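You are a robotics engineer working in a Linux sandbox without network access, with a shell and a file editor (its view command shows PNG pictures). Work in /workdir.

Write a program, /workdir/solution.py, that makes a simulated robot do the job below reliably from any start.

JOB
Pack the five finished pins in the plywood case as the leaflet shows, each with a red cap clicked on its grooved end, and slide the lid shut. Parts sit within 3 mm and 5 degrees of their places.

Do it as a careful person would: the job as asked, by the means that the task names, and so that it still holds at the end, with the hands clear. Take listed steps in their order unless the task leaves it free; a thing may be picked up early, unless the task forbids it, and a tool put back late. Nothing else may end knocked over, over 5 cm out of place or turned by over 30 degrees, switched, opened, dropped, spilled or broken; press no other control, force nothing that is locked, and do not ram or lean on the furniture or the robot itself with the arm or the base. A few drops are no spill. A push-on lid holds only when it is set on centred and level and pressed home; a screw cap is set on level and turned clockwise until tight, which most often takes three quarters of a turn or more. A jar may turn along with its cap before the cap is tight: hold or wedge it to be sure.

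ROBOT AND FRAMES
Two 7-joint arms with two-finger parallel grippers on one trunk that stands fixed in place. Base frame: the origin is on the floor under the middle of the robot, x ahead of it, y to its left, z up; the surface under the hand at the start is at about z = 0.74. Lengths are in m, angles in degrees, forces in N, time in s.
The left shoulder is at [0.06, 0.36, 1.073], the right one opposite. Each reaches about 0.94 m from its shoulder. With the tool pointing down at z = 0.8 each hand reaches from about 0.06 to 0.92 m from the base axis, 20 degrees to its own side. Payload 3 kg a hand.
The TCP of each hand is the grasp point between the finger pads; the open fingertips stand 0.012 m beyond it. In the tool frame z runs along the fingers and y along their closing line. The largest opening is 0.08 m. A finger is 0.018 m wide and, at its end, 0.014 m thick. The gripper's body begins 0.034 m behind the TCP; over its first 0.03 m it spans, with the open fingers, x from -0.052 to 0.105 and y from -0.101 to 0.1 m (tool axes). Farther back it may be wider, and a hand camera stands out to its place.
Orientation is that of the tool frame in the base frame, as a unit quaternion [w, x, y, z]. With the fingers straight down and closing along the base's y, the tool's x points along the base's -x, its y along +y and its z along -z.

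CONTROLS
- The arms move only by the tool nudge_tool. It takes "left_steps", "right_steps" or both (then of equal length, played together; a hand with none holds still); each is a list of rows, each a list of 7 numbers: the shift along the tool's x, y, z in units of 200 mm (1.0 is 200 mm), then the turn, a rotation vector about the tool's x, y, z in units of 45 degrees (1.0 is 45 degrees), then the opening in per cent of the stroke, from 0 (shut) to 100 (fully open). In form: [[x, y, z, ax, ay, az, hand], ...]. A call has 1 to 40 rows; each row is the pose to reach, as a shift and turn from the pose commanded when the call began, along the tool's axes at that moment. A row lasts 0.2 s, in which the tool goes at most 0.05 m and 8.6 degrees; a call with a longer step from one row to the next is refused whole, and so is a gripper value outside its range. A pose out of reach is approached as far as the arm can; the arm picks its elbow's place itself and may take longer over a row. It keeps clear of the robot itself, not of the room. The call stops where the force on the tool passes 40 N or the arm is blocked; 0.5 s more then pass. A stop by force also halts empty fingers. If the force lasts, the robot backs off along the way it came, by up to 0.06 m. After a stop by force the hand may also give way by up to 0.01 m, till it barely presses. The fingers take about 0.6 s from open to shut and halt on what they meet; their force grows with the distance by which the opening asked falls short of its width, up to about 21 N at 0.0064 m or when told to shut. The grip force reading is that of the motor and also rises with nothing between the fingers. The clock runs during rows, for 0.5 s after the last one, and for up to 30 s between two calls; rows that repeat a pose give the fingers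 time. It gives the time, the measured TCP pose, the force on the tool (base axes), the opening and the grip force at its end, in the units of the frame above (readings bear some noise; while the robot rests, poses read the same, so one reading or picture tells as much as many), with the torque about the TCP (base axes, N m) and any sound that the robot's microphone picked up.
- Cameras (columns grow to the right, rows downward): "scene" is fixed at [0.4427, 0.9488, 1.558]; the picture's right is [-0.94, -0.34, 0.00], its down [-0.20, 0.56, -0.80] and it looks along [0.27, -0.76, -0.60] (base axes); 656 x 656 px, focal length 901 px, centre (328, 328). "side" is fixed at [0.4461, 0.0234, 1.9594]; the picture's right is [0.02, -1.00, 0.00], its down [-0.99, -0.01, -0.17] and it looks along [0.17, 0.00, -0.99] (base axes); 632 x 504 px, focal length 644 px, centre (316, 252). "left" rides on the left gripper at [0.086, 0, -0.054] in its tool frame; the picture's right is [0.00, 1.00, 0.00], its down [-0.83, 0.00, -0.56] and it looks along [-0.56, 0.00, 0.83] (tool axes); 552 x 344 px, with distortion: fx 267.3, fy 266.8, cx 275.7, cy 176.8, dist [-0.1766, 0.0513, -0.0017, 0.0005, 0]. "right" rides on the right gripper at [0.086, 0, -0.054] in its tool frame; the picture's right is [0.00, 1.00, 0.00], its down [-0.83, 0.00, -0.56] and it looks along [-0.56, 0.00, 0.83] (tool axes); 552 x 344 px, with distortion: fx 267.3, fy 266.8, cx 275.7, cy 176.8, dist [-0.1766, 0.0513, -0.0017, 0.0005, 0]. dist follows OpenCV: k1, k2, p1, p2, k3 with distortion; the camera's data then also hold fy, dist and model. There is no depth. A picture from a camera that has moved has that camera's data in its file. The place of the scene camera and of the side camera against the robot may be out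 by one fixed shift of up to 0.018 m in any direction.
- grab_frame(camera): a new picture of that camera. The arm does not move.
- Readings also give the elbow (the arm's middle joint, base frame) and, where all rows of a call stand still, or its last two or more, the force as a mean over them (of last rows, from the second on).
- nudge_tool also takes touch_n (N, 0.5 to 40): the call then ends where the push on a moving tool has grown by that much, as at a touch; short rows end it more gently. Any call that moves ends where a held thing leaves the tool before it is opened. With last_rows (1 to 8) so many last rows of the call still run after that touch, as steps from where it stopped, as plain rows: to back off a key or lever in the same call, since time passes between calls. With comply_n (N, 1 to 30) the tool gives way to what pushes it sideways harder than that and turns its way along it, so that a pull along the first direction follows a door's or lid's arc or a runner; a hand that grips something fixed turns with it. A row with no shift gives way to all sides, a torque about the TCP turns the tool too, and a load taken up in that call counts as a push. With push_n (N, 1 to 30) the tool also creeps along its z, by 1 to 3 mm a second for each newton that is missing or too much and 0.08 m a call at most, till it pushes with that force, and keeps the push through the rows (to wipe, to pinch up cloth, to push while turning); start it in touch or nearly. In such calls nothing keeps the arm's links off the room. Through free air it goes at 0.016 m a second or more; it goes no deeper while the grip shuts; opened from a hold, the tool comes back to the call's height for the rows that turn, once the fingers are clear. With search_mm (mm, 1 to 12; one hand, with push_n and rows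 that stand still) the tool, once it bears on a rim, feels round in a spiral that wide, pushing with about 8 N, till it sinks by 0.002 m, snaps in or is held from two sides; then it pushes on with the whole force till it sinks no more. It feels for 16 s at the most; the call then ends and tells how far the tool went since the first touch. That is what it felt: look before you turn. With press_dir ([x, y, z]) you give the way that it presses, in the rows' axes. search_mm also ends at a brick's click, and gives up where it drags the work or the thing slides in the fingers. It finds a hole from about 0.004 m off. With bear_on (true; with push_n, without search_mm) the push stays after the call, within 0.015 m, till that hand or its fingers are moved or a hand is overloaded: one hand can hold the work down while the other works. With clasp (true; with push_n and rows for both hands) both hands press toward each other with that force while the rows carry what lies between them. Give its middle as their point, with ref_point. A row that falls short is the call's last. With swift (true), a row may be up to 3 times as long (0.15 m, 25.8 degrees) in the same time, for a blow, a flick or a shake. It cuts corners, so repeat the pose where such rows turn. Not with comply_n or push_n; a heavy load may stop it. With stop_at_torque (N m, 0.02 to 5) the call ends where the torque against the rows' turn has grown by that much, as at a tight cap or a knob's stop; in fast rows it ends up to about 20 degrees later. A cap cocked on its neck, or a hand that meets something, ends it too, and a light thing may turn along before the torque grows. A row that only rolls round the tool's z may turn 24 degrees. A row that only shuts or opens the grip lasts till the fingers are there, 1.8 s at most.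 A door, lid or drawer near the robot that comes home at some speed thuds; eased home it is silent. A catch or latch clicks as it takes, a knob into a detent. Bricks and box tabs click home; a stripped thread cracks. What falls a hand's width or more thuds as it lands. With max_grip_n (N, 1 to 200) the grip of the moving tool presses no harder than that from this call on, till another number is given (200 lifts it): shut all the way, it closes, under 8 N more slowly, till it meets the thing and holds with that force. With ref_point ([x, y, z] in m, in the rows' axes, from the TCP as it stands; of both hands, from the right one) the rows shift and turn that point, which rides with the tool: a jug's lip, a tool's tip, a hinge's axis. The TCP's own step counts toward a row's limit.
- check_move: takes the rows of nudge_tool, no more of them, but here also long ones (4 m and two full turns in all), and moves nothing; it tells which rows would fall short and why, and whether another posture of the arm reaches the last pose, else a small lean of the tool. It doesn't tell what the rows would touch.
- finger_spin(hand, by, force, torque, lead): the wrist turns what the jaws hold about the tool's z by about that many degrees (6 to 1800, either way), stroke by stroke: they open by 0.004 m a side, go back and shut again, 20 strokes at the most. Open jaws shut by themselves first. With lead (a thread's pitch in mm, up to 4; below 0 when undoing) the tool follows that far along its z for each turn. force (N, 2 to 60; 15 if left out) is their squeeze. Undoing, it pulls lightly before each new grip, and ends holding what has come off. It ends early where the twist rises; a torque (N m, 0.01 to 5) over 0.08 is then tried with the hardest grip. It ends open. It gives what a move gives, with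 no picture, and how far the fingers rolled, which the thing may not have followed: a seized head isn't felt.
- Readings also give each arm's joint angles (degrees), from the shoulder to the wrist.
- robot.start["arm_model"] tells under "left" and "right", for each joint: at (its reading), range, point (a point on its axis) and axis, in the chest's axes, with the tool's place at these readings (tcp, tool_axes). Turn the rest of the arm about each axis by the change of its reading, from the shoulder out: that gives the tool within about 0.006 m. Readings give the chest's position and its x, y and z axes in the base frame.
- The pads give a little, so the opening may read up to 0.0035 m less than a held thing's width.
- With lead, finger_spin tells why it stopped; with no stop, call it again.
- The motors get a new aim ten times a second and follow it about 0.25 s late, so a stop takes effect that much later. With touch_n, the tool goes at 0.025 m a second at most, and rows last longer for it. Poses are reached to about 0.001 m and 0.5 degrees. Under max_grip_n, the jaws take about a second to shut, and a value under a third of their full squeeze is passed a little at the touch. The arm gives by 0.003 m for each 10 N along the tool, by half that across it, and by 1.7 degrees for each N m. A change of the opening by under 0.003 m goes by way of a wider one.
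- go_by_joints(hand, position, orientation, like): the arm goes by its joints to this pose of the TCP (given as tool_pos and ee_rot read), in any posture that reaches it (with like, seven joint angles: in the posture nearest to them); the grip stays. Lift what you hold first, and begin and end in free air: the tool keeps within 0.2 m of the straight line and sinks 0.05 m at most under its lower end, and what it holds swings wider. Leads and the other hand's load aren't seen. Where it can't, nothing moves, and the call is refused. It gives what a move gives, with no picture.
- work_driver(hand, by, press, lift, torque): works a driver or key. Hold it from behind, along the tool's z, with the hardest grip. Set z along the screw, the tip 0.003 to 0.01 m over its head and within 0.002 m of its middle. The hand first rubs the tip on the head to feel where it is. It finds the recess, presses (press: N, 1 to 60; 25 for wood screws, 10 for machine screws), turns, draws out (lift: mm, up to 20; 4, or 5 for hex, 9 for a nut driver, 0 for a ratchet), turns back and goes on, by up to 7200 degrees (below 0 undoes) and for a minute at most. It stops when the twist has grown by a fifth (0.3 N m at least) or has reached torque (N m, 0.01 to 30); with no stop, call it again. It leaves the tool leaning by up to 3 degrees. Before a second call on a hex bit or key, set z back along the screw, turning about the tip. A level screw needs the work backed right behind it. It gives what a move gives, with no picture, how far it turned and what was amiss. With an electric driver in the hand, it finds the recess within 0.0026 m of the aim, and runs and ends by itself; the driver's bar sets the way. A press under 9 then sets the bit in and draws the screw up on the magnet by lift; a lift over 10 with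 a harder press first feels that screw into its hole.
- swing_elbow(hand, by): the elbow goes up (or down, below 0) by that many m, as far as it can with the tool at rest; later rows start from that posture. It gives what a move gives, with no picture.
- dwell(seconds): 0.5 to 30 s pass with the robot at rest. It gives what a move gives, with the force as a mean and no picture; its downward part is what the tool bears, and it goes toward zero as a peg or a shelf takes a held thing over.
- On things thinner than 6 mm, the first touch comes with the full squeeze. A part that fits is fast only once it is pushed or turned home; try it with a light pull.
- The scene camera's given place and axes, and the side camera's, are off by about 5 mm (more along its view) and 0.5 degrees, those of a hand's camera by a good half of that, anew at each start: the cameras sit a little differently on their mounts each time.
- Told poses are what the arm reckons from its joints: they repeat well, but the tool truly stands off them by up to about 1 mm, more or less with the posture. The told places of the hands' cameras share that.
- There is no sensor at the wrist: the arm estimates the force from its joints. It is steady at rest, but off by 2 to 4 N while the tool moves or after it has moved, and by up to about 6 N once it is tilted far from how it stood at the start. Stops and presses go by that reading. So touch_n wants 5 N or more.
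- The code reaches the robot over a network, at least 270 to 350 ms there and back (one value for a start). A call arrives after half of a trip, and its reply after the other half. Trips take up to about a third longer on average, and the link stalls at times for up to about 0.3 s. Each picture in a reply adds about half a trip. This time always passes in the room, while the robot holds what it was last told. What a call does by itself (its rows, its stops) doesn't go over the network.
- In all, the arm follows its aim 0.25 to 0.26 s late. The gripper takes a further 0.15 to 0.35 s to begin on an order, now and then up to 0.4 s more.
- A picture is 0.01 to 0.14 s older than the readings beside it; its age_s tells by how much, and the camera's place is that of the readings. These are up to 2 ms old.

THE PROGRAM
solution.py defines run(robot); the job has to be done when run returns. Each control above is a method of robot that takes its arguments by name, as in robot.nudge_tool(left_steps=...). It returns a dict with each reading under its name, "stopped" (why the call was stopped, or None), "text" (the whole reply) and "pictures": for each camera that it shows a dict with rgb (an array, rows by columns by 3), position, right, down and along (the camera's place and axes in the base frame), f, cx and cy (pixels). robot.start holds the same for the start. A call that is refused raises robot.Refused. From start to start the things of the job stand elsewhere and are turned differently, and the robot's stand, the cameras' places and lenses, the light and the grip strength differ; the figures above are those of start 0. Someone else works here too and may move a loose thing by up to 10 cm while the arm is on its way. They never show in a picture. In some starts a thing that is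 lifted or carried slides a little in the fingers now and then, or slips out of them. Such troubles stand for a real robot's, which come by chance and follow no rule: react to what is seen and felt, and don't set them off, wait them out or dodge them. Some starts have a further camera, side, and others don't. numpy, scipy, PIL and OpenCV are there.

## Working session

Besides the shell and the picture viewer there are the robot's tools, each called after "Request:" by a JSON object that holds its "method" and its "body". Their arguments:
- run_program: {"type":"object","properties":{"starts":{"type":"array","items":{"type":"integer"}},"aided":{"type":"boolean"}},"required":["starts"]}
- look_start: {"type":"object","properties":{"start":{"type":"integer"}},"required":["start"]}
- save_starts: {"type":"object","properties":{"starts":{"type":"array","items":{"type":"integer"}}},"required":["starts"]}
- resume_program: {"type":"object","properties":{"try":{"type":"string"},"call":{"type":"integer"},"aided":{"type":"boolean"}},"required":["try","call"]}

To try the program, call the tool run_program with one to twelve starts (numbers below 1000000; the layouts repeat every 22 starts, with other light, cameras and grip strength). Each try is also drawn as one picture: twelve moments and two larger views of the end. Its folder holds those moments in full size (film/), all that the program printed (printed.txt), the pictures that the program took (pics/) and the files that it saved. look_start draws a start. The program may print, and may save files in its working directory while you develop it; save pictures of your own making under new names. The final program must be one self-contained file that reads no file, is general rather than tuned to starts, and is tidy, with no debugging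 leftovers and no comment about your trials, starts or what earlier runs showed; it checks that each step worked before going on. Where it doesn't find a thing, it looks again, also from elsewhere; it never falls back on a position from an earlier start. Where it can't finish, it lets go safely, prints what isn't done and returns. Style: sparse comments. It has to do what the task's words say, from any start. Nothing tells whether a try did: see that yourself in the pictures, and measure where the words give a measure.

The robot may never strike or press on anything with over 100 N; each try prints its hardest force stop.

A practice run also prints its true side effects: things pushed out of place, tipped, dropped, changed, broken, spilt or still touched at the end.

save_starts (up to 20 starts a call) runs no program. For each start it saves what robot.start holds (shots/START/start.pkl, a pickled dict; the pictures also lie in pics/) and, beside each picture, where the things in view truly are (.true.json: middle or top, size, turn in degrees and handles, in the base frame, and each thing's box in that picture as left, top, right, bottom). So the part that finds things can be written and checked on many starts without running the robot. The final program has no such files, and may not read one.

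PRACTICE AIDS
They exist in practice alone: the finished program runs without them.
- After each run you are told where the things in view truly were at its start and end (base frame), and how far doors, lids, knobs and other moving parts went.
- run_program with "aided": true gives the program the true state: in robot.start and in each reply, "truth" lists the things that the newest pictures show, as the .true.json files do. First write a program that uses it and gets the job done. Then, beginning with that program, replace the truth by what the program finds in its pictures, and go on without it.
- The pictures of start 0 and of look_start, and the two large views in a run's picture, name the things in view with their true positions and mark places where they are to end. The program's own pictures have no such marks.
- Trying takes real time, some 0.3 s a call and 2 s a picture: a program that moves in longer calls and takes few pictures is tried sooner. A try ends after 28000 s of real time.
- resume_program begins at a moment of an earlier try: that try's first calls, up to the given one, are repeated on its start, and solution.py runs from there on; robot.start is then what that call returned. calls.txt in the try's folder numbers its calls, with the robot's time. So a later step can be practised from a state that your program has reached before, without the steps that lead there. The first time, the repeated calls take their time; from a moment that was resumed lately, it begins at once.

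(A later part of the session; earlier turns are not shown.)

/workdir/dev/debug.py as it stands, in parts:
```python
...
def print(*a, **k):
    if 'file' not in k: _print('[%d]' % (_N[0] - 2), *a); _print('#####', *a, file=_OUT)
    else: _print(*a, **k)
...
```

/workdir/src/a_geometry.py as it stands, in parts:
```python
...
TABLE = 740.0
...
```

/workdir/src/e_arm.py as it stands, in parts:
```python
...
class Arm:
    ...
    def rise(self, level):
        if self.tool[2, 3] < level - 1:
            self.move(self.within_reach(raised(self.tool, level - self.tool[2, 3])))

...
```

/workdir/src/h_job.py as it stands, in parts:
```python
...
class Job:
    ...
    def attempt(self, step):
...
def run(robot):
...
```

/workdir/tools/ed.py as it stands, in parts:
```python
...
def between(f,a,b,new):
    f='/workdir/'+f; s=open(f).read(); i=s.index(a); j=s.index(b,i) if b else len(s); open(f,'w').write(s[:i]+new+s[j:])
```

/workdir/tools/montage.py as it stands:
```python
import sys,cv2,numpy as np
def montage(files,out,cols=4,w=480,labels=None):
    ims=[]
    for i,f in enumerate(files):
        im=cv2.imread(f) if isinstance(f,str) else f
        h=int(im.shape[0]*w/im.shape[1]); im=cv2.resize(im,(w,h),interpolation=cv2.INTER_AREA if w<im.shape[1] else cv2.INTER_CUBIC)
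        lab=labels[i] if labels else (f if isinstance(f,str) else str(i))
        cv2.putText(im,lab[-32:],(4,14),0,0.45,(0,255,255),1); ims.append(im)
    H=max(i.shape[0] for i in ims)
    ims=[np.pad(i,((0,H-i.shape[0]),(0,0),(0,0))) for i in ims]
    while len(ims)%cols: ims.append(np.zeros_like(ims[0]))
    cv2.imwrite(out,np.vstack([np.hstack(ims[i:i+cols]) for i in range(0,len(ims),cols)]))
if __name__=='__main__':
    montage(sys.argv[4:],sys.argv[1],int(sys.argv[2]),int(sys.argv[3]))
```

```bash
cd /workdir && cat dev/debug.py tools/build.sh tools/tr.sh tools/see.py tools/ed.py; ls tools dev runs; tools/build.sh
```

```text
import pickle as _pk, sys as _sys, time as _time
np.set_printoptions(precision=1, suppress=True, linewidth=220)
_LOG = []; _OUT = open('trace.txt', 'w'); _N = [0]
def _where(depth=2):
    f = _sys._getframe(depth); names = []
    while f and len(names) < 3:
        n = f.f_code.co_name
        if not n.startswith(('_', '<')) and n not in ('move', 'play', 'read', 'attempt'): names.append(n)
        f = f.f_back
    return '<'.join(names)
def note(*a):
    print(*a, file=_OUT); _OUT.flush()
def _show(p): return np.r_[p[:3, 3] - [0, 0, TABLE], untwist(p)[3:]]
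_read, _look, _fit = Arm.read, Arm.look, fit
def _r(self, reply):
    _N[0] += 1
    try: _read(self, reply)
    finally:
        y, l = self.yaw_and_lean(self.tool)
        note('%3d %5.1f' % (_N[0] - 2, reply['time_s']), self.side[0], _where(), self.tool[:3, 3] - [0, 0, TABLE], 'yaw %.1f' % y, l[:2], 'w %.1f' % self.opening,
             'F', np.array(reply[self.side + '_contact_force']), 'q', *self.joints.round().astype(int), self.heard, (self.stopped or '')[:130])
def _l(self):
    before = self.tool; shot = _look(self); _N[0] += 1
    shot.number = _N[0] - 2
    _LOG.append(dict(n=shot.number, side=self.side, opening=self.opening, mount=self.mount, table=self.table, truth=_TRUTH[0], where=_where(), fits=[]))
    shot.entry = _LOG[-1]
    note('%3d LOOK' % shot.number, self.side[0], _where(), 'drift', untwist(inv(before) @ self.tool)[:3])
    return shot
_TRUTH = [None]
def _p(self):
    r = self.robot.grab_frame(camera=self.side); _TRUTH[0] = r.get('truth'); return r['pictures'][self.side]
Arm.picture = _p
_NAMES = {'case': ('case', 29), 'lid': ('lid', 12), 'beech comb': ('beech', 10), 'black comb': ('black', 8.5), 'cap': ('cap', 9), 'pin': ('pin', 75), 'capped pin': ('pin', 75)}
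def _true(t):
    if not _TRUTH[0] or t.kind not in _NAMES: return ''
    name, h = _NAMES[t.kind]; c = apply(t.pose, (0, 0, h))
    T = [o for o in _TRUTH[0] if name in o['name']]
    if not T: return ''
    o = min(T, key=lambda o: np.linalg.norm(1000 * np.array(o['centre']) - c))
    return 'ERR %s tilt %s' % (c - 1000 * np.array(o['centre']), o['tilt']) + ('' if 'pin' in t.kind or t.kind == 'cap' else ' yaw %.1f' % (heading(t.pose) - o['yaw'] - 90))
def fit(shot, kind, guess, *a, **k):
    t = _fit(shot, kind, guess, *a, **k)
    if _sys._getframe(1).f_code.co_name == 'fit_held': return t
    return _tell(shot, t, guess)
_fit_held = fit_held
_fh = lambda: 0
def _held(shot, kind, grip):
    t = _fit_held(shot, kind, grip); ab = inv(grip) @ shift(z=4)
    return _tell(shot, t, shot.tool @ grip, ab)
fit_held = _held
def _tell(shot, t, guess, ab=np.eye(4)):
    kind = t.kind
    if hasattr(shot, 'entry'): shot.entry['fits'].append((t.kind, t.pose, t.score))
    note('      fit', _where(3), kind, _show(t.pose), 'd', untwist(inv(guess @ ab) @ t.pose @ ab), '%.2f' % t.score, _true(t))
    return t
Arm.read, Arm.look = _r, _l
_print = print
def print(*a, **k):
    if 'file' not in k: _print('[%d]' % (_N[0] - 2), *a); _print('#####', *a, file=_OUT)
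    else: _print(*a, **k)
_run = run
def run(robot):
    try: _run(robot)
    finally: _pk.dump(_LOG, open('log.pkl', 'wb'))
#!/bin/bash
# build.sh final | build.sh [extra dev files]
cd /workdir
if [ "$1" = final ]; then cat src/[a-z]_*.py > solution.py; else cat src/[a-z]_*.py "$@" dev/debug.py > solution.py; fi
python3 -m py_compile solution.py && wc -l solution.py
#!/bin/bash
# tr.sh rundir [from] [to] : compact trace
awk -v a=${2:-0} -v b=${3:-99999} '$1 ~ /^[0-9]+$/ {n=$1} n>=a && n<=b' $1/trace.txt | sed 's/  */ /g; s/<run//g; s/stopped in row/STOP/; s/\[ /[/g; s/-0\. /0 /g; s/\. / /g' | cut -c1-${W:-175}
from dev import *
ims=[]; k=int(os.environ.get('K',2))
for a in sys.argv[1:]:
    if not a.isdigit(): E={e['n']:e for e in run_shots('/workdir/runs/'+a)}; name=a; continue
    n=int(a); e=E[min(E,key=lambda m:abs(m-n))]; s=shot_of(e)
    im=draw(s,[] if os.environ.get('RAW') else [Thing(*f) for f in e['fits']],k); cv2.putText(im,name+' '+str(e['n']),(5,20),0,0.6,(0,255,255),2); ims.append(im)
tile(ims,'/workdir/view/a.png',int(os.environ.get('C',2)))
def sub(f,a,b,c=1):
    f='/workdir/'+f; s=open(f).read(); assert a in s,(f,a); open(f,'w').write(s.replace(a,b,c))
def between(f,a,b,new):
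    f='/workdir/'+f; s=open(f).read(); i=s.index(a); j=s.index(b,i) if b else len(s); open(f,'w').write(s[:i]+new+s[j:])
dev:
base0.py
base1.py
debug.py
x_reach.py
x_survey.py

runs:
003_start12
004_start0
005_start0
006_start0
007_start0
008_start0
009_start0
010_start1
010_start13
010_start17
010_start20
010_start8
010_start9
011_start0
012_start0
013_start1
013_start10
013_start17
013_start9
014_start1
014_start10
014_start2
014_start20

tools:
build.sh
dev.py
ed.py
fit0.py
geo.py
held_test.py
kin.py
layouts.py
montage.py
plan_test.py
see.py
tr.sh
zoom.py
1327 solution.py
```

```bash
cd /workdir && cat tools/dev.py; cat /tmp/t8.py; cat tools/plan_test.py; cat tools/held_test.py
```

```text
import sys,json,glob,pickle,os,time
sys.path.insert(0,'/workdir/tools')
_src=''.join(open(f).read() for f in sorted(glob.glob('/workdir/src/[a-z]_*.py')))
exec(compile(_src,'solution','exec'))
from montage import montage
np.set_printoptions(precision=2,suppress=True,linewidth=200)
NOM=np.eye(4); NOM[:3,3]=[86,0,-54]
def _nom():
    s=pickle.load(open('/workdir/shots/0/start.pkl','rb')); p=s['pictures']['right']
    tool=tpose(s,'right'); return inv(tool)@Shot(p,tool,80,np.eye(4)).told
def tpose(r,h):
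    q=r[h+'_ee_rot']; T=shift(*1000*np.array(r[h+'_tool_pos'])); T[:3,:3]=Rotation.from_quat([*q[1:],q[0]]).as_matrix(); return T
NOM=_nom()
def shot_file(f,opening=80,mount=np.eye(4)):
    p=json.load(open(f.replace('.png','.json'))); p['rgb']=cv2.imread(f)[:,:,::-1].copy()
    return Shot(p,Shot.told_pose(p)@inv(NOM),opening,mount)
def shot_log(e,mount=np.eye(4)):
    t,h,x=e; return Shot(x['pictures'][h],tpose(x['reading'],h),1000*x['reading'][h+'_width'],mount)
def draw(shot,things,k=3,box=None,gamma=0.7,others=()):
    im=cv2.resize((255*(shot.lens['rgb'][:,:,::-1]/255.)**gamma).astype(np.uint8),None,fx=k,fy=k,interpolation=cv2.INTER_CUBIC)
    allp=[]
    for t in things:
        _,px,n,_,_=shot.outline(SHAPES[t.kind],t.pose,others); allp.append(px)
        for q in px: cv2.circle(im,tuple(int(z) for z in ((q+0.5)*k-0.5).round()),1 if k>2 else 0,(255,255,0),-1)
        if len(px) and box is None: cv2.putText(im,'%s %.2f'%(t.kind[:5],t.score),tuple(int(z) for z in px.min(0)*k),0,0.45,(0,255,255),1)
    if box=='auto':
        a=np.concatenate(allp); box=[*np.maximum(a.min(0)-10,0).astype(int),*(a.max(0)+10).astype(int)]
    return im if box is None else im[box[1]*k:box[3]*k,box[0]*k:box[2]*k]
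def show(p): return np.r_[p[:3,3]-[0,0,TABLE],untwist(p)[3:]]
def tile(ims,out,cols):
    H=max(i.shape[0] for i in ims);W=max(i.shape[1] for i in ims)
    ims=[np.pad(i,((0,H-i.shape[0]),(0,W-i.shape[1]),(0,0))) for i in ims]
    while len(ims)%cols: ims.append(np.zeros_like(ims[0]))
    cv2.imwrite(out,np.vstack([np.hstack(ims[i:i+cols]) for i in range(0,len(ims),cols)]))
def run_shots(d):
    L=pickle.load(open(d+'/log.pkl','rb')); fs=[f for f in sorted(glob.glob(d+'/pics/*.png'),key=lambda f:int(os.path.basename(f).split('_')[0])) if not os.path.basename(f).startswith('000')]
    fs=fs[len(fs)-len(L):] if len(fs)>=len(L) else fs
    out=[]
    for e,f in zip(L,fs):
        e=dict(e); e['file']=f; out.append(e)
    return out
def shot_of(e,mount=None): 
    s=shot_file(e['file'],e['opening'],e['mount'] if mount is None else mount); return s
NM={'plywood case':'case','sliding plywood lid':'lid','beech comb':'beech comb','black comb':'black comb','red end cap':'cap'}
def true_things(n):
    from layouts import truth
    ts=truth(n%22); T=[Thing(NM[o['name']],on_table(1000*o['centre'][0],1000*o['centre'][1],o['yaw']+90),1) for o in ts if o['name'] in NM]
    P=[o for o in ts if 'pin' in o['name']]; T.append(Thing('block',on_table(*1000*np.mean([o['centre'][:2] for o in P],0),P[0]['yaw']+90),1))
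    return T
from dev import *
ims=[]
for n in map(int,sys.argv[1:]):
    E=run_shots(f'/workdir/runs/010_start{n}'); T=true_things(n)
    for h in (0,5):
        S=[shot_of(e) for e in E[h:h+5]]; tab=table_colour(S[0])
        c=find(S[0],tab,'case',(780,0),300)[0]
        m,c,sc=calibrate(S[:3],c.pose); tc=[t for t in T if t.kind=='case'][0]
        print(n,E[h]['side'][0],end=' | ')
        for i,e in list(enumerate(E[h:h+5]))[2:]:
            s=shot_of(e,m); oth=[c]; out=''
            for k in (['lid','beech comb','cap'] if h==0 else ['block','black comb','cap']):
                F=find(s,tab,k,(750,-200 if h==0 else 200),330,oth)
                for f in F:
                    d=min(apart(f.pose,t.pose) for t in T if t.kind==k)
                    out+=(k[:3] if k!='cap' else 'c')+'%d'%(100*f.score)
                    if d>2.5: out+='(!%.0f)'%(d)
                    out+=' '
                oth+=F
                if k=='block' and F: oth+=[Thing('pin',F[0].pose@shift(0,45*j,8)) for j in range(-2,3)]
            print(out,end=' | ')
        print()
from dev import *
import layouts
class R:
    start=pickle.load(open('/workdir/shots/0/start.pkl','rb'))
ims=[]
lean=lambda t:np.degrees(np.arccos(np.clip(-t[2,2],-1,1)))
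for n in (map(int,sys.argv[1:]) if sys.argv[1:] else range(22)):
    t0=time.time()
    job=Job(R); b=job.bench; b.standing=true_things(n); case=b.one('case')
    try:
        goal,bl=work_place(b,job.tools)
    except Setback as e: print(n,e); continue
    out=f'{n} {show(case.pose)[[0,1,5]].round().astype(int)}->{show(goal)[[0,1,5]].round().astype(int)} {[t.kind for t in bl] or ""}'
    ex=[(apply(goal,loop((-88,88),(-95,95),0))/1000,(0,160,0))]
    for t in bl:
        arm=job.left if t.kind in job.sides[job.left] else job.right
        g=best_grasp(arm,t,b.cloud(t))
        if not g: out+=' NOGRASP'; continue
        out+=' %.0f '%g.merit
        arm.load=g.load; t.pose=free_spot(b,arm,t,goal); arm.load=None
        s=SHAPES[t.kind].size/2; ex.append((apply(t.pose,loop((-s[0],s[0]),(-s[1],s[1]),0))/1000,(255,0,255)))
    case.pose=goal
    def combs(arm,kind):
        o=''
        for k in range(2):
          try:
            for _ in range(6):
                G=[(best_grasp(arm,t,b.cloud(t)),t) for t in b.all(kind)]
                if any(g for g,_ in G): break
                t=min(b.all(kind),key=lambda c:c.pose[0,3]); 
                al,sk,p=best_hook(arm,t,b.cloud()); o+=' [%d %d %d s%.0f i%.0f'%(al,sk,p,arm.stretch(hook(t,al,sk,p,HOOK_GAP)),arm.inward(hook(t,al,sk,p,HOOK_GAP)))
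                if sk:
                    share = 32 / (1 + (al / 45) ** 2); gl=t.pose @ shift(x=-share) @ turn(z=np.degrees(share * al / 45 ** 2))
                else: gl=rake_goal(arm,t,al,b.cloud(t))
                o+=' d%.0f]'%apart(gl,t.pose); t.pose=gl
                ex.append((apply(t.pose,loop((-6,6),(-84,84),0))/1000,(255,0,255)))
            g,t=max(G,key=lambda p:p[0].merit if p[0] else -99); o+=' %.0f/l%.0f'%(g.merit,lean(g.tool)); b.standing.remove(t)
          except Setback as e: o+=' '+str(e).upper(); b.standing.remove(t)
        return o
    out+=combs(job.right,'beech comb')+' |'
    for k in range(5):
        G=[(best_grasp(job.left,t,b.cloud(t)),t) for t in b.all('cap')]
        g,t=max(G,key=lambda p:p[0].merit if p[0] else -99); out+=' %.0f'%g.merit if g else ' NOCAP'; b.standing.remove(t)
        tool=job.side_pose(b.pins()[0]); ob=np.concatenate([t.cloud() for t in b.around() if apart(t.pose,b.pins()[0].pose)>3 or t.kind=='block'])
        az,c=np.degrees(np.arctan2(tool[1,2],tool[0,2])),min(clearance(tool@shift(z=-k),36,ob) for k in (0,45))
        if abs(az+50)>1 or c<4: out+='(%.0f,%.0f)'%(az,c)
        b.holes=b.holes[1:]
    out+=' |'+combs(job.left,'black comb')
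    print(out,'%.0fs'%(time.time()-t0),flush=True); ims.append(layouts.draw(layouts.truth(n),extra=ex))
montage(ims,'/workdir/view/plans.png',4,500)
from dev import *
class L: sign=1
class Rr: sign=-1
NAMES={'lid':('lid',12),'beech comb':('beech',10),'black comb':('black',8.5),'cap':('cap',9),'capped pin':('pin',75)}
def nominal(kind,side):
    a=L if side=='left' else Rr
    if 'comb' in kind: return inv(comb_hold(a,kind))
    if kind=='capped pin': return PIN_GRIP
    if kind=='cap': return inv(shift(z=17)@DOWN)
    return inv(across(a,HANDLE_X,0,20))
kinds=os.environ.get('KINDS','comb,pin,cap,lid').split(',')
for d in sys.argv[1:]:
    for e in run_shots('/workdir/runs/'+d):
        w=e['where'].split('<')[0]
        if w not in ('pack_comb','pack_pin','cap_pin','shut_lid','check_load'): continue
        f=[f for f in e['fits'] if f[0] in NAMES]
        if not f or f[0][0].split()[-1] not in kinds: continue
        kind=f[0][0]; s=shot_of(e); g=nominal(kind,e['side']); t0=time.time(); t=fit_held(s,kind,g); dt=time.time()-t0
        name,h=NAMES[kind]; c=apply(t.pose,(0,0,h)); o=min([o for o in e['truth'] if name in o['name']],key=lambda o:np.linalg.norm(1000*np.array(o['centre'])-c))
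        ab=inv(g)@shift(z=4)
        print(d[4:],e['n'],kind[-4:],untwist(inv(s.tool@g@ab)@t.pose@ab).round(1),'%.2f (%.2f)'%(t.score,f[0][2]),'E',(c-1000*np.array(o['centre'])).round(1),o['tilt'],'%.1fs'%dt)
```

```bash
cd /workdir && ./py - <<'EOF'
from ed import *
between('src/h_job.py','def run(robot):',None,'''def run(robot):
    job = Job(robot)
    steps = job.steps()
    for name, step in steps:
        try:
            job.attempt(step)
        except Setback:
            print('Not done: ' + ', '.join([name] + [later for later, _ in steps]) + '.')
            break
    for arm in (job.left, job.right):
        try:
            arm.rise(TABLE + 200)
        except Setback as setback:
            print(f'Setback: {setback}.')
''')
EOF
tools/build.sh; ./py /tmp/t8.py 1 8 9 13 17 20
```

```text
1330 solution.py
1 r | lid95 bee84 c97  | lid95 bee86 bee85  | lid91 bee76 bee72 c98  | 
1 l | blo83 c98 c97 c95 c95 c82  | blo78 bla93 bla85 c98 c98 c97 c89  | blo83 c96 c95 c92 c90 c90  | 
8 r | lid95 bee80 c98  | lid93 bee81 bee75  | lid89 bee71 bee65 c98  | 
8 l | blo84 bla68 c99 c99 c99 c98  | blo79 bla92 bla91 c99 c99(!3) c99 c98 c97  | blo85 bla79 c99 c98 c97 c96 c95  | 
9 r | lid96 bee84 c99  | lid95 bee86 bee85 c98  | lid89 bee76 bee72 c99  | 
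9 l | blo85 bla89 c99 c98 c98 c92  | blo81 bla93 bla92 c99 c99 c98 c98 c96  | blo85 bla90 bla87 c99 c99 c98 c96 c94  | 
13 r | lid93 c97  | lid94 bee82 bee81 c92  | lid91 bee76 bee71 c98  | 
13 l | blo84 bla87 c98 c98 c94  | blo80 bla92 bla88 c99 c99 c97 c89  | blo85 bla94 bla86 c98 c97 c93 c93 c92  | 
17 r | lid95 bee80 bee79 c96  | lid96 bee79 bee78  | lid91 bee81 bee73 c98  | 
17 l | blo82 bla69 bla66(!214) c97 c97 c86 c83  | blo85 bla90 bla78 c98 c97 c96 c95  | blo86 bla91 bla83 c97 c96 c96 c95 c89  | 
20 r | lid93 bee82  | lid93 bee81 bee79  | lid89 bee70 bee70  | 
20 l | blo86 bla76 c99 c99 c98 c98 c98  | blo84 bla95 bla94 c99 c99 c99 c99 c99  | blo87 c98 c98 c96 c96 c95  | 
```

Request:
{"method": "run_program", "body": {"starts": [2,3,4,5,10,20], "aided": true}}

```text
start 2: the program ran to its end; ended at 698 s after 323 calls; force stops 0; side effects: none; picture: runs/015_start2/film.png
truly, at the start (base frame, m): plywood case middle [0.75, -0.029, 0.769], turned -82.0 degrees; beech comb middle [0.877, -0.288, 0.75], turned -85.0 degrees; black comb middle [0.84, 0.199, 0.748], turned -97.0 degrees; beech comb middle [0.811, -0.281, 0.75], turned -97.0 degrees; black comb middle [0.923, 0.235, 0.748], turned -112.0 degrees; finished steel pin middle [0.755, 0.339, 0.823], turned -98.0 degrees; finished steel pin middle [0.75, 0.294, 0.823], turned -98.0 degrees; finished steel pin middle [0.744, 0.25, 0.823], turned -98.0 degrees; finished steel pin middle [0.738, 0.205, 0.823], turned -98.0 degrees; finished steel pin middle [0.732, 0.161, 0.823], turned -98.0 degrees; sliding plywood lid middle [0.657, -0.329, 0.752], turned -65.0 degrees; red end cap middle [0.576, 0.327, 0.749], turned -120.0 degrees; red end cap middle [0.628,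 0.324, 0.749], turned -62.0 degrees; red end cap middle [0.559, 0.199, 0.749], turned -92.0 degrees; red end cap middle [0.588, 0.137, 0.749], turned -122.0 degrees; red end cap middle [0.648, 0.147, 0.749], turned -53.0 degrees
truly, at the end (base frame, m): plywood case middle [0.749, -0.03, 0.769], turned -82.0 degrees; beech comb middle [0.712, -0.035, 0.756], turned -82.0 degrees; black comb middle [0.787, -0.025, 0.775], turned -82.0 degrees; beech comb middle [0.787, -0.025, 0.756], turned -82.0 degrees; black comb middle [0.712, -0.035, 0.775], turned -82.0 degrees; finished steel pin middle [0.739, 0.033, 0.766], turned -82.0 degrees; finished steel pin middle [0.755, -0.094, 0.766], turned -82.0 degrees; finished steel pin middle [0.743, 0.001, 0.766], turned -82.0 degrees; finished steel pin middle [0.752, -0.062, 0.766], turned -82.0 degrees; finished steel pin middle [0.747, -0.03, 0.766], turned -82.0 degrees; sliding plywood lid middle [0.745, -0.03, 0.798], turned -82.0 degrees; red end cap middle [0.824, -0.084, 0.766], turned -82.0 degrees; red end cap middle [0.811, 0.011, 0.766], turned -82.0 degrees; red end cap middle [0.807, 0.043, 0.766], turned -82.0 degrees; red end cap middle [0.821, -0.052, 0.766], turned -82.0 degrees; red end cap middle [0.816, -0.021, 0.766], turned 98.0 degrees
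[254] Setback: the black comb does not go down in its slot.

start 3: the program crashed; ended at 720 s after 327 calls; force stops 0; side effects: none; picture: runs/015_start3/film.png
truly, at the start (base frame, m): plywood case middle [0.785, -0.041, 0.769], turned -85.0 degrees; beech comb middle [0.79, -0.299, 0.75], turned -89.0 degrees; black comb middle [0.836, 0.186, 0.748], turned -83.0 degrees; beech comb middle [0.865, -0.248, 0.75], turned -75.0 degrees; black comb middle [0.881, 0.212, 0.748], turned -86.0 degrees; finished steel pin middle [0.735, 0.314, 0.823], turned -84.0 degrees; finished steel pin middle [0.74, 0.269, 0.823], turned -84.0 degrees; finished steel pin middle [0.745, 0.224, 0.823], turned -84.0 degrees; finished steel pin middle [0.75, 0.18, 0.823], turned -84.0 degrees; finished steel pin middle [0.755, 0.135, 0.823], turned -84.0 degrees; sliding plywood lid middle [0.642, -0.281, 0.752], turned -92.0 degrees; red end cap middle [0.58, 0.256, 0.749], turned -106.0 degrees; red end cap middle [0.618, 0.327, 0.749], turned -81.0 degrees; red end cap middle [0.574, 0.176, 0.749], turned -123.0 degrees; red end cap middle [0.565, 0.113, 0.749], turned -68.0 degrees; red end cap middle [0.619, 0.191, 0.749], turned -60.0 degrees
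truly, at the end (base frame, m): plywood case middle [0.679, -0.033, 0.769], turned -81.0 degrees; beech comb middle [0.717, -0.028, 0.756], turned -81.0 degrees; black comb middle [0.716, -0.028, 0.775], turned -81.0 degrees; beech comb middle [0.641, -0.039, 0.756], turned -81.0 degrees; black comb middle [0.695, 0.414, 0.746], turned -41.0 degrees; finished steel pin middle [0.666, 0.029, 0.766], turned -81.0 degrees; finished steel pin middle [0.684, -0.098, 0.766], turned -81.0 degrees; finished steel pin middle [0.671, -0.002, 0.766], turned -81.0 degrees; finished steel pin middle [0.681, -0.066, 0.766], turned -81.0 degrees; finished steel pin middle [0.675, -0.034, 0.766], turned -81.0 degrees; sliding plywood lid middle [0.642, -0.281, 0.752], turned -92.0 degrees; red end cap middle [0.753, -0.087, 0.766], turned -81.0 degrees; red end cap middle [0.744, -0.024, 0.766], turned -81.0 degrees; red end cap middle [0.749, -0.055, 0.766], turned -81.0 degrees; red end cap middle [0.734, 0.04, 0.766], turned 99.0 degrees; red end cap middle [0.739, 0.008, 0.766], turned -81.0 degrees
[259] Setback: the black comb does not go down in its slot.
[270] Setback: the black comb does not go down in its slot.
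[281] Setback: the black comb does not go down in its slot.
[314] Setback: the black comb does not go down in its slot.
[320] Setback: the black comb left the fingers.
Traceback (most recent call last):
  File "solution.py", line 1329, in run
    try: _run(robot)
         ~~~~^^^^^^^
  File "solution.py", line 1256, in run
    job.attempt(step)
    ~~~~~~~~~~~^^^^^^
  File "solution.py", line 950, in attempt
    return step()
  File "solution.py", line 942, in <lambda>
    yield 'put in a black comb', lambda: self.pack_comb(self.left, 'black comb', slot)
                                         ~~~~~~~~~~~~~~^^^^^^^^^^^^^^^^^^^^^^^^^^^^^^^
  File "solution.py", line 1129, in pack_comb
    self.fetch(arm, kind)
    ~~~~~~~~~~^^^^^^^^^^^
  File "solution.py", line 1060, in fetch
    self.rake(arm, min(self.bench.all(kind), key=lambda comb: comb.pose[0, 3]))
                   ~~~^^^^^^^^^^^^^^^^^^^^^^^^^^^^^^^^^^^^^^^^^^^^^^^^^^^^^^^^
ValueError: min() iterable argument is empty

start 4: the program ran to its end; ended at 802 s after 348 calls; force stops 0; side effects: none; picture: runs/015_start4/film.png
truly, at the start (base frame, m): plywood case middle [0.78, -0.031, 0.769], turned -86.0 degrees; beech comb middle [0.798, -0.233, 0.75], turned -91.0 degrees; black comb middle [0.839, 0.193, 0.748], turned -93.0 degrees; beech comb middle [0.898, -0.234, 0.75], turned -61.0 degrees; black comb middle [0.895, 0.17, 0.748], turned -73.0 degrees; finished steel pin middle [0.77, 0.309, 0.823], turned -110.0 degrees; finished steel pin middle [0.755, 0.266, 0.823], turned -110.0 degrees; finished steel pin middle [0.739, 0.224, 0.823], turned -110.0 degrees; finished steel pin middle [0.724, 0.182, 0.823], turned -110.0 degrees; finished steel pin middle [0.708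, 0.14, 0.823], turned -110.0 degrees; sliding plywood lid middle [0.626, -0.323, 0.752], turned -89.0 degrees; red end cap middle [0.557, 0.293, 0.749], turned -71.0 degrees; red end cap middle [0.576, 0.201, 0.749], turned -93.0 degrees; red end cap middle [0.605, 0.282, 0.749], turned -57.0 degrees; red end cap middle [0.633, 0.223, 0.749], turned -91.0 degrees; red end cap middle [0.613, 0.095, 0.749], turned -56.0 degrees
truly, at the end (base frame, m): plywood case middle [0.779, -0.031, 0.769], turned -86.0 degrees; beech comb middle [0.817, -0.028, 0.756], turned -86.0 degrees; black comb middle [0.818, -0.028, 0.775], turned -86.0 degrees; beech comb middle [0.741, -0.034, 0.756], turned -86.0 degrees; black comb middle [0.742, -0.033, 0.775], turned -86.0 degrees; finished steel pin middle [0.775, 0.033, 0.766], turned -86.0 degrees; finished steel pin middle [0.783, -0.095, 0.766], turned -86.0 degrees; finished steel pin middle [0.777, 0.001, 0.766], turned -86.0 degrees; finished steel pin middle [0.781, -0.063, 0.766], turned -86.0 degrees; finished steel pin middle [0.779, -0.031, 0.766], turned -86.0 degrees; sliding plywood lid middle [0.775, -0.031, 0.798], turned -86.0 degrees; red end cap middle [0.85, -0.058, 0.766], turned -86.0 degrees; red end cap middle [0.851, -0.09, 0.766], turned -86.0 degrees; red end cap middle [0.845, 0.006, 0.766], turned -86.0 degrees; red end cap middle [0.844, 0.038, 0.766], turned -86.0 degrees; red end cap middle [0.848, -0.026, 0.766], turned 94.0 degrees
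[249] Setback: the black comb does not go down in its slot.
[260] Setback: the black comb does not go down in its slot.
[271] Setback: the black comb does not go down in its slot.
[282] Setback: the black comb does not go down in its slot.
[315] Setback: the black comb does not go down in its slot.

start 5: the program ran to its end; ended at 668 s after 306 calls; force stops 0; side effects: none; picture: runs/015_start5/film.png
truly, at the start (base frame, m): plywood case middle [0.755, -0.014, 0.769], turned -82.0 degrees; beech comb middle [0.889, -0.251, 0.75], turned -92.0 degrees; black comb middle [0.842, 0.245, 0.748], turned -95.0 degrees; beech comb middle [0.833, -0.265, 0.75], turned -108.0 degrees; black comb middle [0.886, 0.149, 0.748], turned -95.0 degrees; finished steel pin middle [0.744, 0.392, 0.823], turned -83.0 degrees; finished steel pin middle [0.749, 0.347, 0.823], turned -83.0 degrees; finished steel pin middle [0.754, 0.303, 0.823], turned -83.0 degrees; finished steel pin middle [0.76, 0.258, 0.823], turned -83.0 degrees; finished steel pin middle [0.765, 0.213, 0.823], turned -83.0 degrees; sliding plywood lid middle [0.68, -0.323, 0.752], turned -82.0 degrees; red end cap middle [0.674, 0.275, 0.749], turned -123.0 degrees; red end cap middle [0.589, 0.277, 0.749], turned -111.0 degrees; red end cap middle [0.595, 0.139, 0.749], turned -60.0 degrees; red end cap middle [0.572, 0.191, 0.749], turned -112.0 degrees; red end cap middle [0.568, 0.081, 0.749], turned -63.0 degrees
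truly, at the end (base frame, m): plywood case middle [0.753, -0.014, 0.769], turned -82.0 degrees; beech comb middle [0.716, -0.019, 0.756], turned -82.0 degrees; black comb middle [0.791, -0.009, 0.775], turned -82.0 degrees; beech comb middle [0.791, -0.009, 0.756], turned -82.0 degrees; black comb middle [0.716, -0.019, 0.775], turned -82.0 degrees; finished steel pin middle [0.743, 0.049, 0.766], turned -82.0 degrees; finished steel pin middle [0.76, -0.078, 0.766], turned -82.0 degrees; finished steel pin middle [0.747, 0.017, 0.766], turned -82.0 degrees; finished steel pin middle [0.756, -0.046, 0.766], turned -82.0 degrees; finished steel pin middle [0.751, -0.014, 0.766], turned -82.0 degrees; sliding plywood lid middle [0.749, -0.015, 0.798], turned -82.0 degrees; red end cap middle [0.824, -0.037, 0.766], turned -82.0 degrees; red end cap middle [0.828, -0.068, 0.766], turned -82.0 degrees; red end cap middle [0.815, 0.027, 0.766], turned -82.0 degrees; red end cap middle [0.812, 0.059, 0.766], turned -82.0 degrees; red end cap middle [0.82, -0.005, 0.766], turned 98.0 degrees
[251] Setback: the black comb does not go down in its slot.

start 10: the program ran to its end; ended at 499 s after 207 calls; force stops 0; side effects: packed pin is still touched; picture: runs/015_start10/film.png
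truly, at the start (base frame, m): plywood case middle [0.791, -0.032, 0.769], turned -90.0 degrees; beech comb middle [0.806, -0.263, 0.75], turned -86.0 degrees; black comb middle [0.823, 0.24, 0.748], turned -71.0 degrees; beech comb middle [0.889, -0.269, 0.75], turned -112.0 degrees; black comb middle [0.937, 0.241, 0.748], turned -88.0 degrees; finished steel pin middle [0.719, 0.305, 0.823], turned -89.0 degrees; finished steel pin middle [0.72, 0.26, 0.823], turned -89.0 degrees; finished steel pin middle [0.72, 0.215, 0.823], turned -89.0 degrees; finished steel pin middle [0.72, 0.17, 0.823], turned -89.0 degrees; finished steel pin middle [0.721, 0.125, 0.823], turned -89.0 degrees; sliding plywood lid middle [0.643, -0.253, 0.752], turned -95.0 degrees; red end cap middle [0.583, 0.238, 0.749], turned -91.0 degrees; red end cap middle [0.626, 0.288, 0.749], turned -60.0 degrees; red end cap middle [0.584, 0.274, 0.749], turned -124.0 degrees; red end cap middle [0.555, 0.155, 0.749], turned -97.0 degrees; red end cap middle [0.555, 0.113, 0.749], turned -80.0 degrees
truly, at the end (base frame, m): plywood case middle [0.689, -0.047, 0.769], turned -90.0 degrees; beech comb middle [0.727, -0.047, 0.756], turned -90.0 degrees; black comb middle [0.823, 0.24, 0.748], turned -71.0 degrees; beech comb middle [0.651, -0.048, 0.756], turned -90.0 degrees; black comb middle [0.937, 0.241, 0.748], turned -88.0 degrees; finished steel pin middle [0.688, 0.016, 0.766], turned -90.0 degrees; finished steel pin middle [0.708, -0.03, 0.774], turned -140.0 degrees; finished steel pin middle [0.643, -0.106, 0.932], turned -110.0 degrees; finished steel pin middle [0.72, 0.17, 0.823], turned -90.0 degrees; finished steel pin middle [0.721, 0.125, 0.823], turned -90.0 degrees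; sliding plywood lid middle [0.643, -0.253, 0.752], turned -95.0 degrees; red end cap middle [0.583, 0.238, 0.749], turned -91.0 degrees; red end cap middle [0.757, 0.017, 0.766], turned 90.0 degrees; red end cap middle [0.584, 0.274, 0.749], turned -124.0 degrees; red end cap middle [0.756, -0.079, 0.77], turned -147.0 degrees; red end cap middle [0.555, 0.113, 0.749], turned -80.0 degrees
[127] Setback: the capped pin left the fingers.
[152] Setback: the hand met something on the way into the case.
[165] Setback: the hand met something on the way into the case.
[178] Setback: the hand met something on the way into the case.
[193] Setback: the hand met something on the way into the case.
[206] Setback: the hand met something on the way into the case.
[206] Not done: put in a pin, cap a pin, put in a pin, cap a pin, put in a pin, cap a pin, put in a pin, put in a black comb, put in a black comb, slide the lid shut.

start 20: the program ran to its end; ended at 672 s after 309 calls; force stops 0; side effects: none; picture: runs/015_start20/film.png
truly, at the start (base frame, m): plywood case middle [0.753, -0.026, 0.769], turned -110.0 degrees; beech comb middle [0.811, -0.246, 0.75], turned -87.0 degrees; black comb middle [0.842, 0.211, 0.748], turned -90.0 degrees; beech comb middle [0.848, -0.266, 0.75], turned -89.0 degrees; black comb middle [0.931, 0.225, 0.748], turned -105.0 degrees; finished steel pin middle [0.763, 0.375, 0.823], turned -88.0 degrees; finished steel pin middle [0.764, 0.33, 0.823], turned -88.0 degrees; finished steel pin middle [0.766, 0.285, 0.823], turned -88.0 degrees; finished steel pin middle [0.767, 0.24, 0.823], turned -88.0 degrees; finished steel pin middle [0.768, 0.195, 0.823], turned -88.0 degrees; sliding plywood lid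 middle [0.68, -0.325, 0.752], turned -96.0 degrees; red end cap middle [0.688, 0.219, 0.749], turned -124.0 degrees; red end cap middle [0.585, 0.324, 0.749], turned -114.0 degrees; red end cap middle [0.627, 0.267, 0.749], turned -81.0 degrees; red end cap middle [0.635, 0.216, 0.749], turned -96.0 degrees; red end cap middle [0.608, 0.116, 0.749], turned -105.0 degrees
truly, at the end (base frame, m): plywood case middle [0.661, -0.026, 0.769], turned -112.0 degrees; beech comb middle [0.696, -0.04, 0.756], turned -112.0 degrees; black comb middle [0.696, -0.04, 0.775], turned -112.0 degrees; beech comb middle [0.626, -0.012, 0.756], turned -112.0 degrees; black comb middle [0.625, -0.012, 0.775], turned -112.0 degrees; finished steel pin middle [0.683, 0.034, 0.766], turned -112.0 degrees; finished steel pin middle [0.636, -0.085, 0.766], turned -112.0 degrees; finished steel pin middle [0.671, 0.004, 0.766], turned -112.0 degrees; finished steel pin middle [0.647, -0.055, 0.766], turned -112.0 degrees; finished steel pin middle [0.66, -0.026, 0.766], turned -112.0 degrees; sliding plywood lid middle [0.656, -0.024, 0.798], turned -112.0 degrees; red end cap middle [0.711, -0.081, 0.766], turned -112.0 degrees; red end cap middle [0.747, 0.008, 0.766], turned -112.0 degrees; red end cap middle [0.735, -0.022, 0.766], turned -112.0 degrees; red end cap middle [0.7, -0.111, 0.766], turned -112.0 degrees; red end cap middle [0.724, -0.051, 0.766], turned -112.0 degrees
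[247] Setback: the black comb does not go down in its slot.
```

```bash
cd /workdir; W=190 tools/tr.sh runs/015_start4 240 262
```

```text
240 510.6 l travel<go<grasp [832.1 209.2 68.3] yaw -92.5 [-0.5 -7.8] w 32.2 F [-1.7 2.4 2.4] q 6 60 7 67 -10 46 -76 
241 LOOK l confirm<grasp<take drift [-0.5 1.2 0.1]
 fit confirm<grasp<take black comb [839.6 191.3 0 0 0 -2.5] d [-0.3 -0.3 0 0 0 0 ] 0.93 ERR [0.6 -1.7 0.5] tilt 0 yaw 0.5
 fit confirm<grasp<take black comb [839.5 187.7 0 0 0 -2.5] d [-0.3 6.1 0 0 0 0 ] 0.86 ERR [0.5 -5.3 0.5] tilt 0 yaw 0.5
 fit confirm<grasp<take black comb [839.8 196.1 0 0 0 -2.5] d [-0.3 -5.5 0 0 0 0 ] 0.82 ERR [0.8 3.1 0.5] tilt 0 yaw 0.5
 fit confirm<grasp<take black comb [838.9 173.4 0 0 0 -2.5] d [-0.3 1.8 0 0 0 0.1] 0.74 ERR [-0.1 -19.6 0.5] tilt 0 yaw 0.5
 fit confirm<grasp<take black comb [840.5 211.4 0 0 0 -2.5] d [-0.3 -0.1 0 0 0 0 ] 0.84 ERR [1.5 18.4 0.5] tilt 0 yaw 0.5
242 512.9 l grasp<take<fetch [834.2 208.2 46.3] yaw -92.5 [-0.5 -7.8] w 32.2 F [-0.4 -0.7 1.5] q 7 63 7 65 -10 45 -76 
243 514.9 l grasp<take<fetch [839.7 207.6 19.1] yaw -92.5 [-0.4 -8.2] w 32.2 F [-2.8 -0.5 2.8] q 7 67 7 60 -10 45 -77 
244 516.4 l set_jaws<close_on<grasp [839.6 207.9 19.2] yaw -92.5 [-0.4 -8.2] w 11.3 F [-2.8 0.3 2 ] q 7 67 7 60 -10 45 -77 
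245 518.2 l take<fetch<pack_comb [839.9 207.4 59.5] yaw -92.5 [-0.4 -8.2] w 11.3 F [-1.9 1.7 1.5] q 7 62 7 63 -10 47 -77 
246 521.5 l travel<go<pack_comb [716.5 -40.6 101.3] yaw -83.4 [0.3 0.2] w 11.3 F [-0.9 1.5 0.8] q 27 57 7 64 -8 60 -49 
247 LOOK l pack_comb drift [-0.6 1.1 0 ]
 fit check_load<pack_comb black comb [717.4 -44.6 83.3 -0.4 0 6.7] d [12.6 -0.7 -0.8 0 -0.8 -0.2] 0.84 ERR [-0.7 11.4 -0.2] tilt 2 yaw 0.7
 fit confirm<pack_comb case [681.3 -60.2 0 0 0 6.3] d [1 -0.1 0 0 0 -0.1] 0.88 ERR [1.3 -1.2 0 ] tilt 0 yaw 0.3
248 524.9 l pack_comb [719.1 -51.1 99 ] yaw -83.9 [-11.7 -1.5] w 11.0 F [-2.6 0.5 1.4] q 21 55 13 72 -2 47 -55 
249 530.2 l pack_comb [719.1 -50 61 ] yaw -84.2 [-4.4 -0.4] w 11.0 F [-2.1 0.9 3.4] q 25 61 9 64 -6 53 -51 STOP 22 (left hand): the force on the tool changed by as much as was asked; the com
##### Setback: the black comb does not go down in its slot.
250 532.3 l rise<regroup [718.7 -50.9 199 ] yaw -84.1 [-4 -0.1] w 11.0 F [-2.7 1.3 1.2] q 25 50 10 63 -5 65 -51 
251 536.9 l travel<park<go [499.8 478.9 312.2] yaw 0.1 [0.2 0.1] w 11.0 F [-3.3 0.7 0.7] q -4 -15 -11 138 -4 57 -12 
252 540.9 r travel<go<view [800.1 -329.9 260.2] yaw 90.1 [0.2 0.1] w 79.9 F [-0.2 2.1 0.8] q 1 40 2 71 -1 70 -87 
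253 LOOK r view<survey<regroup drift [0.3 0 0.1]
 fit find<collect<survey case [681.2 -59 0 0 0 6.2] d [-1.5 -2.2 0 0 0 -1.8] 0.94 ERR [1.2 0 0 ] tilt 0 yaw 0.2
 fit find<collect<survey case [623.4 -318.2 0 0 0 0.9] d [1.4 -0.1 0 0 0 0.9] 0.26 ERR [-56.6 -259.2 0 ] tilt 0 yaw -5.1
 fit find<collect<survey lid [625.7 -322.6 0 0 0 0.9] d [-0.3 -0.5 0 0 0 0.9] 0.97 ERR [-0.3 0.4 0 ] tilt 0 yaw -0.1
254 546.4 r travel<park<go [499.8 -478.9 310 ] yaw 0.3 [-0.2 -0.1] w 79.9 F [-0.5 1.5 -0.1] q -5 -15 -10 138 -3 56 -13 
255 550.6 l travel<go<view [800 329.8 260.7] yaw -90.1 [0.1 -0.1] w 11.0 F [-1.4 1.5 0.6] q 1 39 2 71 -1 69 -87 
256 LOOK l view<survey<regroup drift [-0.5 0.8 0.1]
 fit find<collect<survey block [740.1 222.5 0 0 0 -19.9] d [0.5 -0.5 0 0 0 0.1] 0.65 
 fit find<collect<survey black comb [896 169.6 0 0 0 17.5] d [1.1 1.1 0 0 0 -0.5] 0.97 ERR [1 -0.4 0.5] tilt 0 yaw 0.5
 fit find<collect<survey black comb [818.1 263 0 0 0 2 ] d [1 0.7 0 0 0 -1 ] 0.50 ERR [-76.9 93 0.5] tilt 0 yaw -15.0
 fit find<collect<survey black comb [854.7 275.2 0 0 0 29.7] d [3.9 0.4 0 0 0 -0.3] 0.28 ERR [-40.3 105.2 0.5] tilt 0 yaw 12.7
 fit find<collect<survey black comb [842.8 127.7 0 0 0 69.2] d [-0.4 2 0 0 0 0.2] 0.20 ERR [-52.2 -42.3 0.5] tilt 0 yaw 52.2
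 fit find<collect<survey black comb [836.4 180.7 0 0 0 59.1] d [-1.7 1.8 0 0 0 -0.9] 0.10 ERR [-58.6 10.7 0.5] tilt 0 yaw 42.1
257 555.3 l travel<go<pack_comb [718 -51.2 102.5] yaw -83.8 [0.8 0 ] w 11.0 F [-2.7 0 -0.2] q 30 59 4 60 -4 62 -50 
258 LOOK l pack_comb drift [-0.7 1.2 0.6]
 fit check_load<pack_comb black comb [718.7 -55.2 80.4 -0.8 -0.1 6 ] d [0.1 -0.2 3.6 0 -0.9 0.3] 0.87 ERR [-1.3 10.9 -5.1] tilt 5 yaw -0.0
 fit confirm<pack_comb case [681.3 -60.5 0 0 0 6.3] d [0 -1.5 0 0 0 0.2] 0.86 ERR [1.3 -1.5 0 ] tilt 0 yaw 0.3
259 558.6 l pack_comb [718.8 -51.5 104.3] yaw -83.6 [-11.1 -1.3] w 11.0 F [-2.7 1.7 0.3] q 24 54 9 71 2 48 -56 
260 564.3 l pack_comb [721.7 -49.3 62.1] yaw -83.6 [-2.6 -0.5] w 11.3 F [-1 1 5.1] q 28 62 5 61 -3 55 -52 STOP 24 (left hand): the force on the tool changed by as much as was asked; the comm
##### Setback: the black comb does not go down in its slot.
261 566.3 l rise<regroup [722.3 -49.2 198.2] yaw -83.6 [-2.9 -0.3] w 11.3 F [-2.5 0.2 0.9] q 28 51 6 61 -2 66 -51 
262 571.0 l travel<park<go [499.6 478.9 311.3] yaw -0.2 [0.2 0 ] w 11.3 F [-1 1.5 0.1] q 0 -15 -15 138 -5 57 -12 
```

```bash
cd /workdir && for s in 2 3 4 5 20; do echo == $s; grep -n -B3 "does not go down" runs/015_start$s/trace.txt | grep -v "^--" | grep -v "####" | sed 's/  */ /g; s/<run//g; s/stopped in row/STOP/; s/\[ /[/g; s/-0\. /0 /g; s/\. / /g' | awk 'NR%3==0' | cut -c1-220; done
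```

```text
== 2
359-254 537.9 l pack_comb [730.3 -23.6 59.9] yaw -84.8 [-7.7 -1.2] w 11.2 F [0.2 -1.2 1.6] q 22 59 10 69 -3 48 -56 STOP 21 (left hand): the force on the tool changed by as much as was asked; the commanded pose now lies o
== 3
364-259 534.1 l pack_comb [717.8 -34.2 61 ] yaw -83.1 [-5.1 -0.8] w 11.0 F [0.4 -0.1 3.3] q 20 59 15 69 -11 50 -49 STOP 22 (left hand): the force on the tool changed by as much as was asked; the commanded pose now lies o
387-270 566.1 l pack_comb [716.4 -27.2 62.5] yaw -81.7 [-3.3 -0.6] w 11.0 F [-2.6 0.9 3.7] q 23 58 10 70 -8 51 -49 STOP 22 (left hand): the force on the tool changed by as much as was asked; the commanded pose now lies o
410-281 599.0 l pack_comb [716.6 -22.6 64.9] yaw -81.1 [-1.8 -0.7] w 11.0 F [-0.5 0.8 3.1] q 27 57 5 70 -4 52 -50 STOP 21 (left hand): the force on the tool changed by as much as was asked; the commanded pose now lies on
476-314 681.1 l pack_comb [638.8 -26.8 61 ] yaw -80.3 [-4.1 -1 ] w 11.0 F [-0.7 -0.1 3.8] q 30 45 4 94 0 38 -48 STOP 20 (left hand): the force on the tool changed by as much as was asked; the commanded pose now lies on t
== 4
352-249 530.2 l pack_comb [719.1 -50 61 ] yaw -84.2 [-4.4 -0.4] w 11.0 F [-2.1 0.9 3.4] q 25 61 9 64 -6 53 -51 STOP 22 (left hand): the force on the tool changed by as much as was asked; the commanded pose now lies on th
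375-260 564.3 l pack_comb [721.7 -49.3 62.1] yaw -83.6 [-2.6 -0.5] w 11.3 F [-1 1 5.1] q 28 62 5 61 -3 55 -52 STOP 24 (left hand): the force on the tool changed by as much as was asked; the commanded pose now lies on the
398-271 597.3 l pack_comb [720.8 -49.1 61.4] yaw -83.8 [0.2 -0.2] w 11.3 F [-1.2 0.6 5 ] q 32 63 0 59 0 58 -52 STOP 23 (left hand): the force on the tool changed by as much as was asked; the commanded pose now lies on th
421-282 630.6 l pack_comb [720.2 -35.8 60.2] yaw -83.4 [8.2 0.7] w 11.3 F [-1.3 1.4 1.7] q 37 67 -9 52 2 67 -51 STOP 22 (left hand): the force on the tool changed by as much as was asked; the commanded pose now lies on t
485-315 715.8 l pack_comb [643 -36.4 51.3] yaw -81.4 [0.8 -0.3] w 11.0 F [-1.7 -0.3 2.8] q 41 49 -8 87 8 44 -51 STOP 23 (left hand): the force on the tool changed by as much as was asked; the commanded pose now lies on t
== 5
354-251 528.4 l pack_comb [711.9 -14.2 60.5] yaw -71.4 [-6.2 -2.3] w 11.2 F [0.5 2 2.8] q 23 54 8 78 -4 44 -41 STOP 19 (left hand): the force on the tool changed by as much as was asked; the commanded pose now lies on th
== 20
347-247 522.1 l pack_comb [727.4 10.4 55.5] yaw -89.8 [-2.1 -0.5] w 10.9 F [-0.8 -1.4 1.4] q 20 57 10 72 -9 50 -58 STOP 20 (left hand): the force on the tool changed by as much as was asked; the commanded pose now lies o
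```

```bash
cd /workdir && for s in 2 3 4 5 20; do echo == $s; grep -B1 "check_load<pack_comb black" runs/015_start$s/trace.txt | grep -v "^--" | sed 's/  */ /g; s/<run//g; s/\[ /[/g; s/-0\. /0 /g; s/\. / /g; s/fit check_load<pack_comb black comb//; s/LOOK.*//' | paste - - | cut -c1-170; done; RAW=1 K=2 C=2 ./py tools/see.py 015_start4 241 247 015_start3 257 015_start5 249
```

```text
== 2
== 3
== 4
== 5
== 20
```

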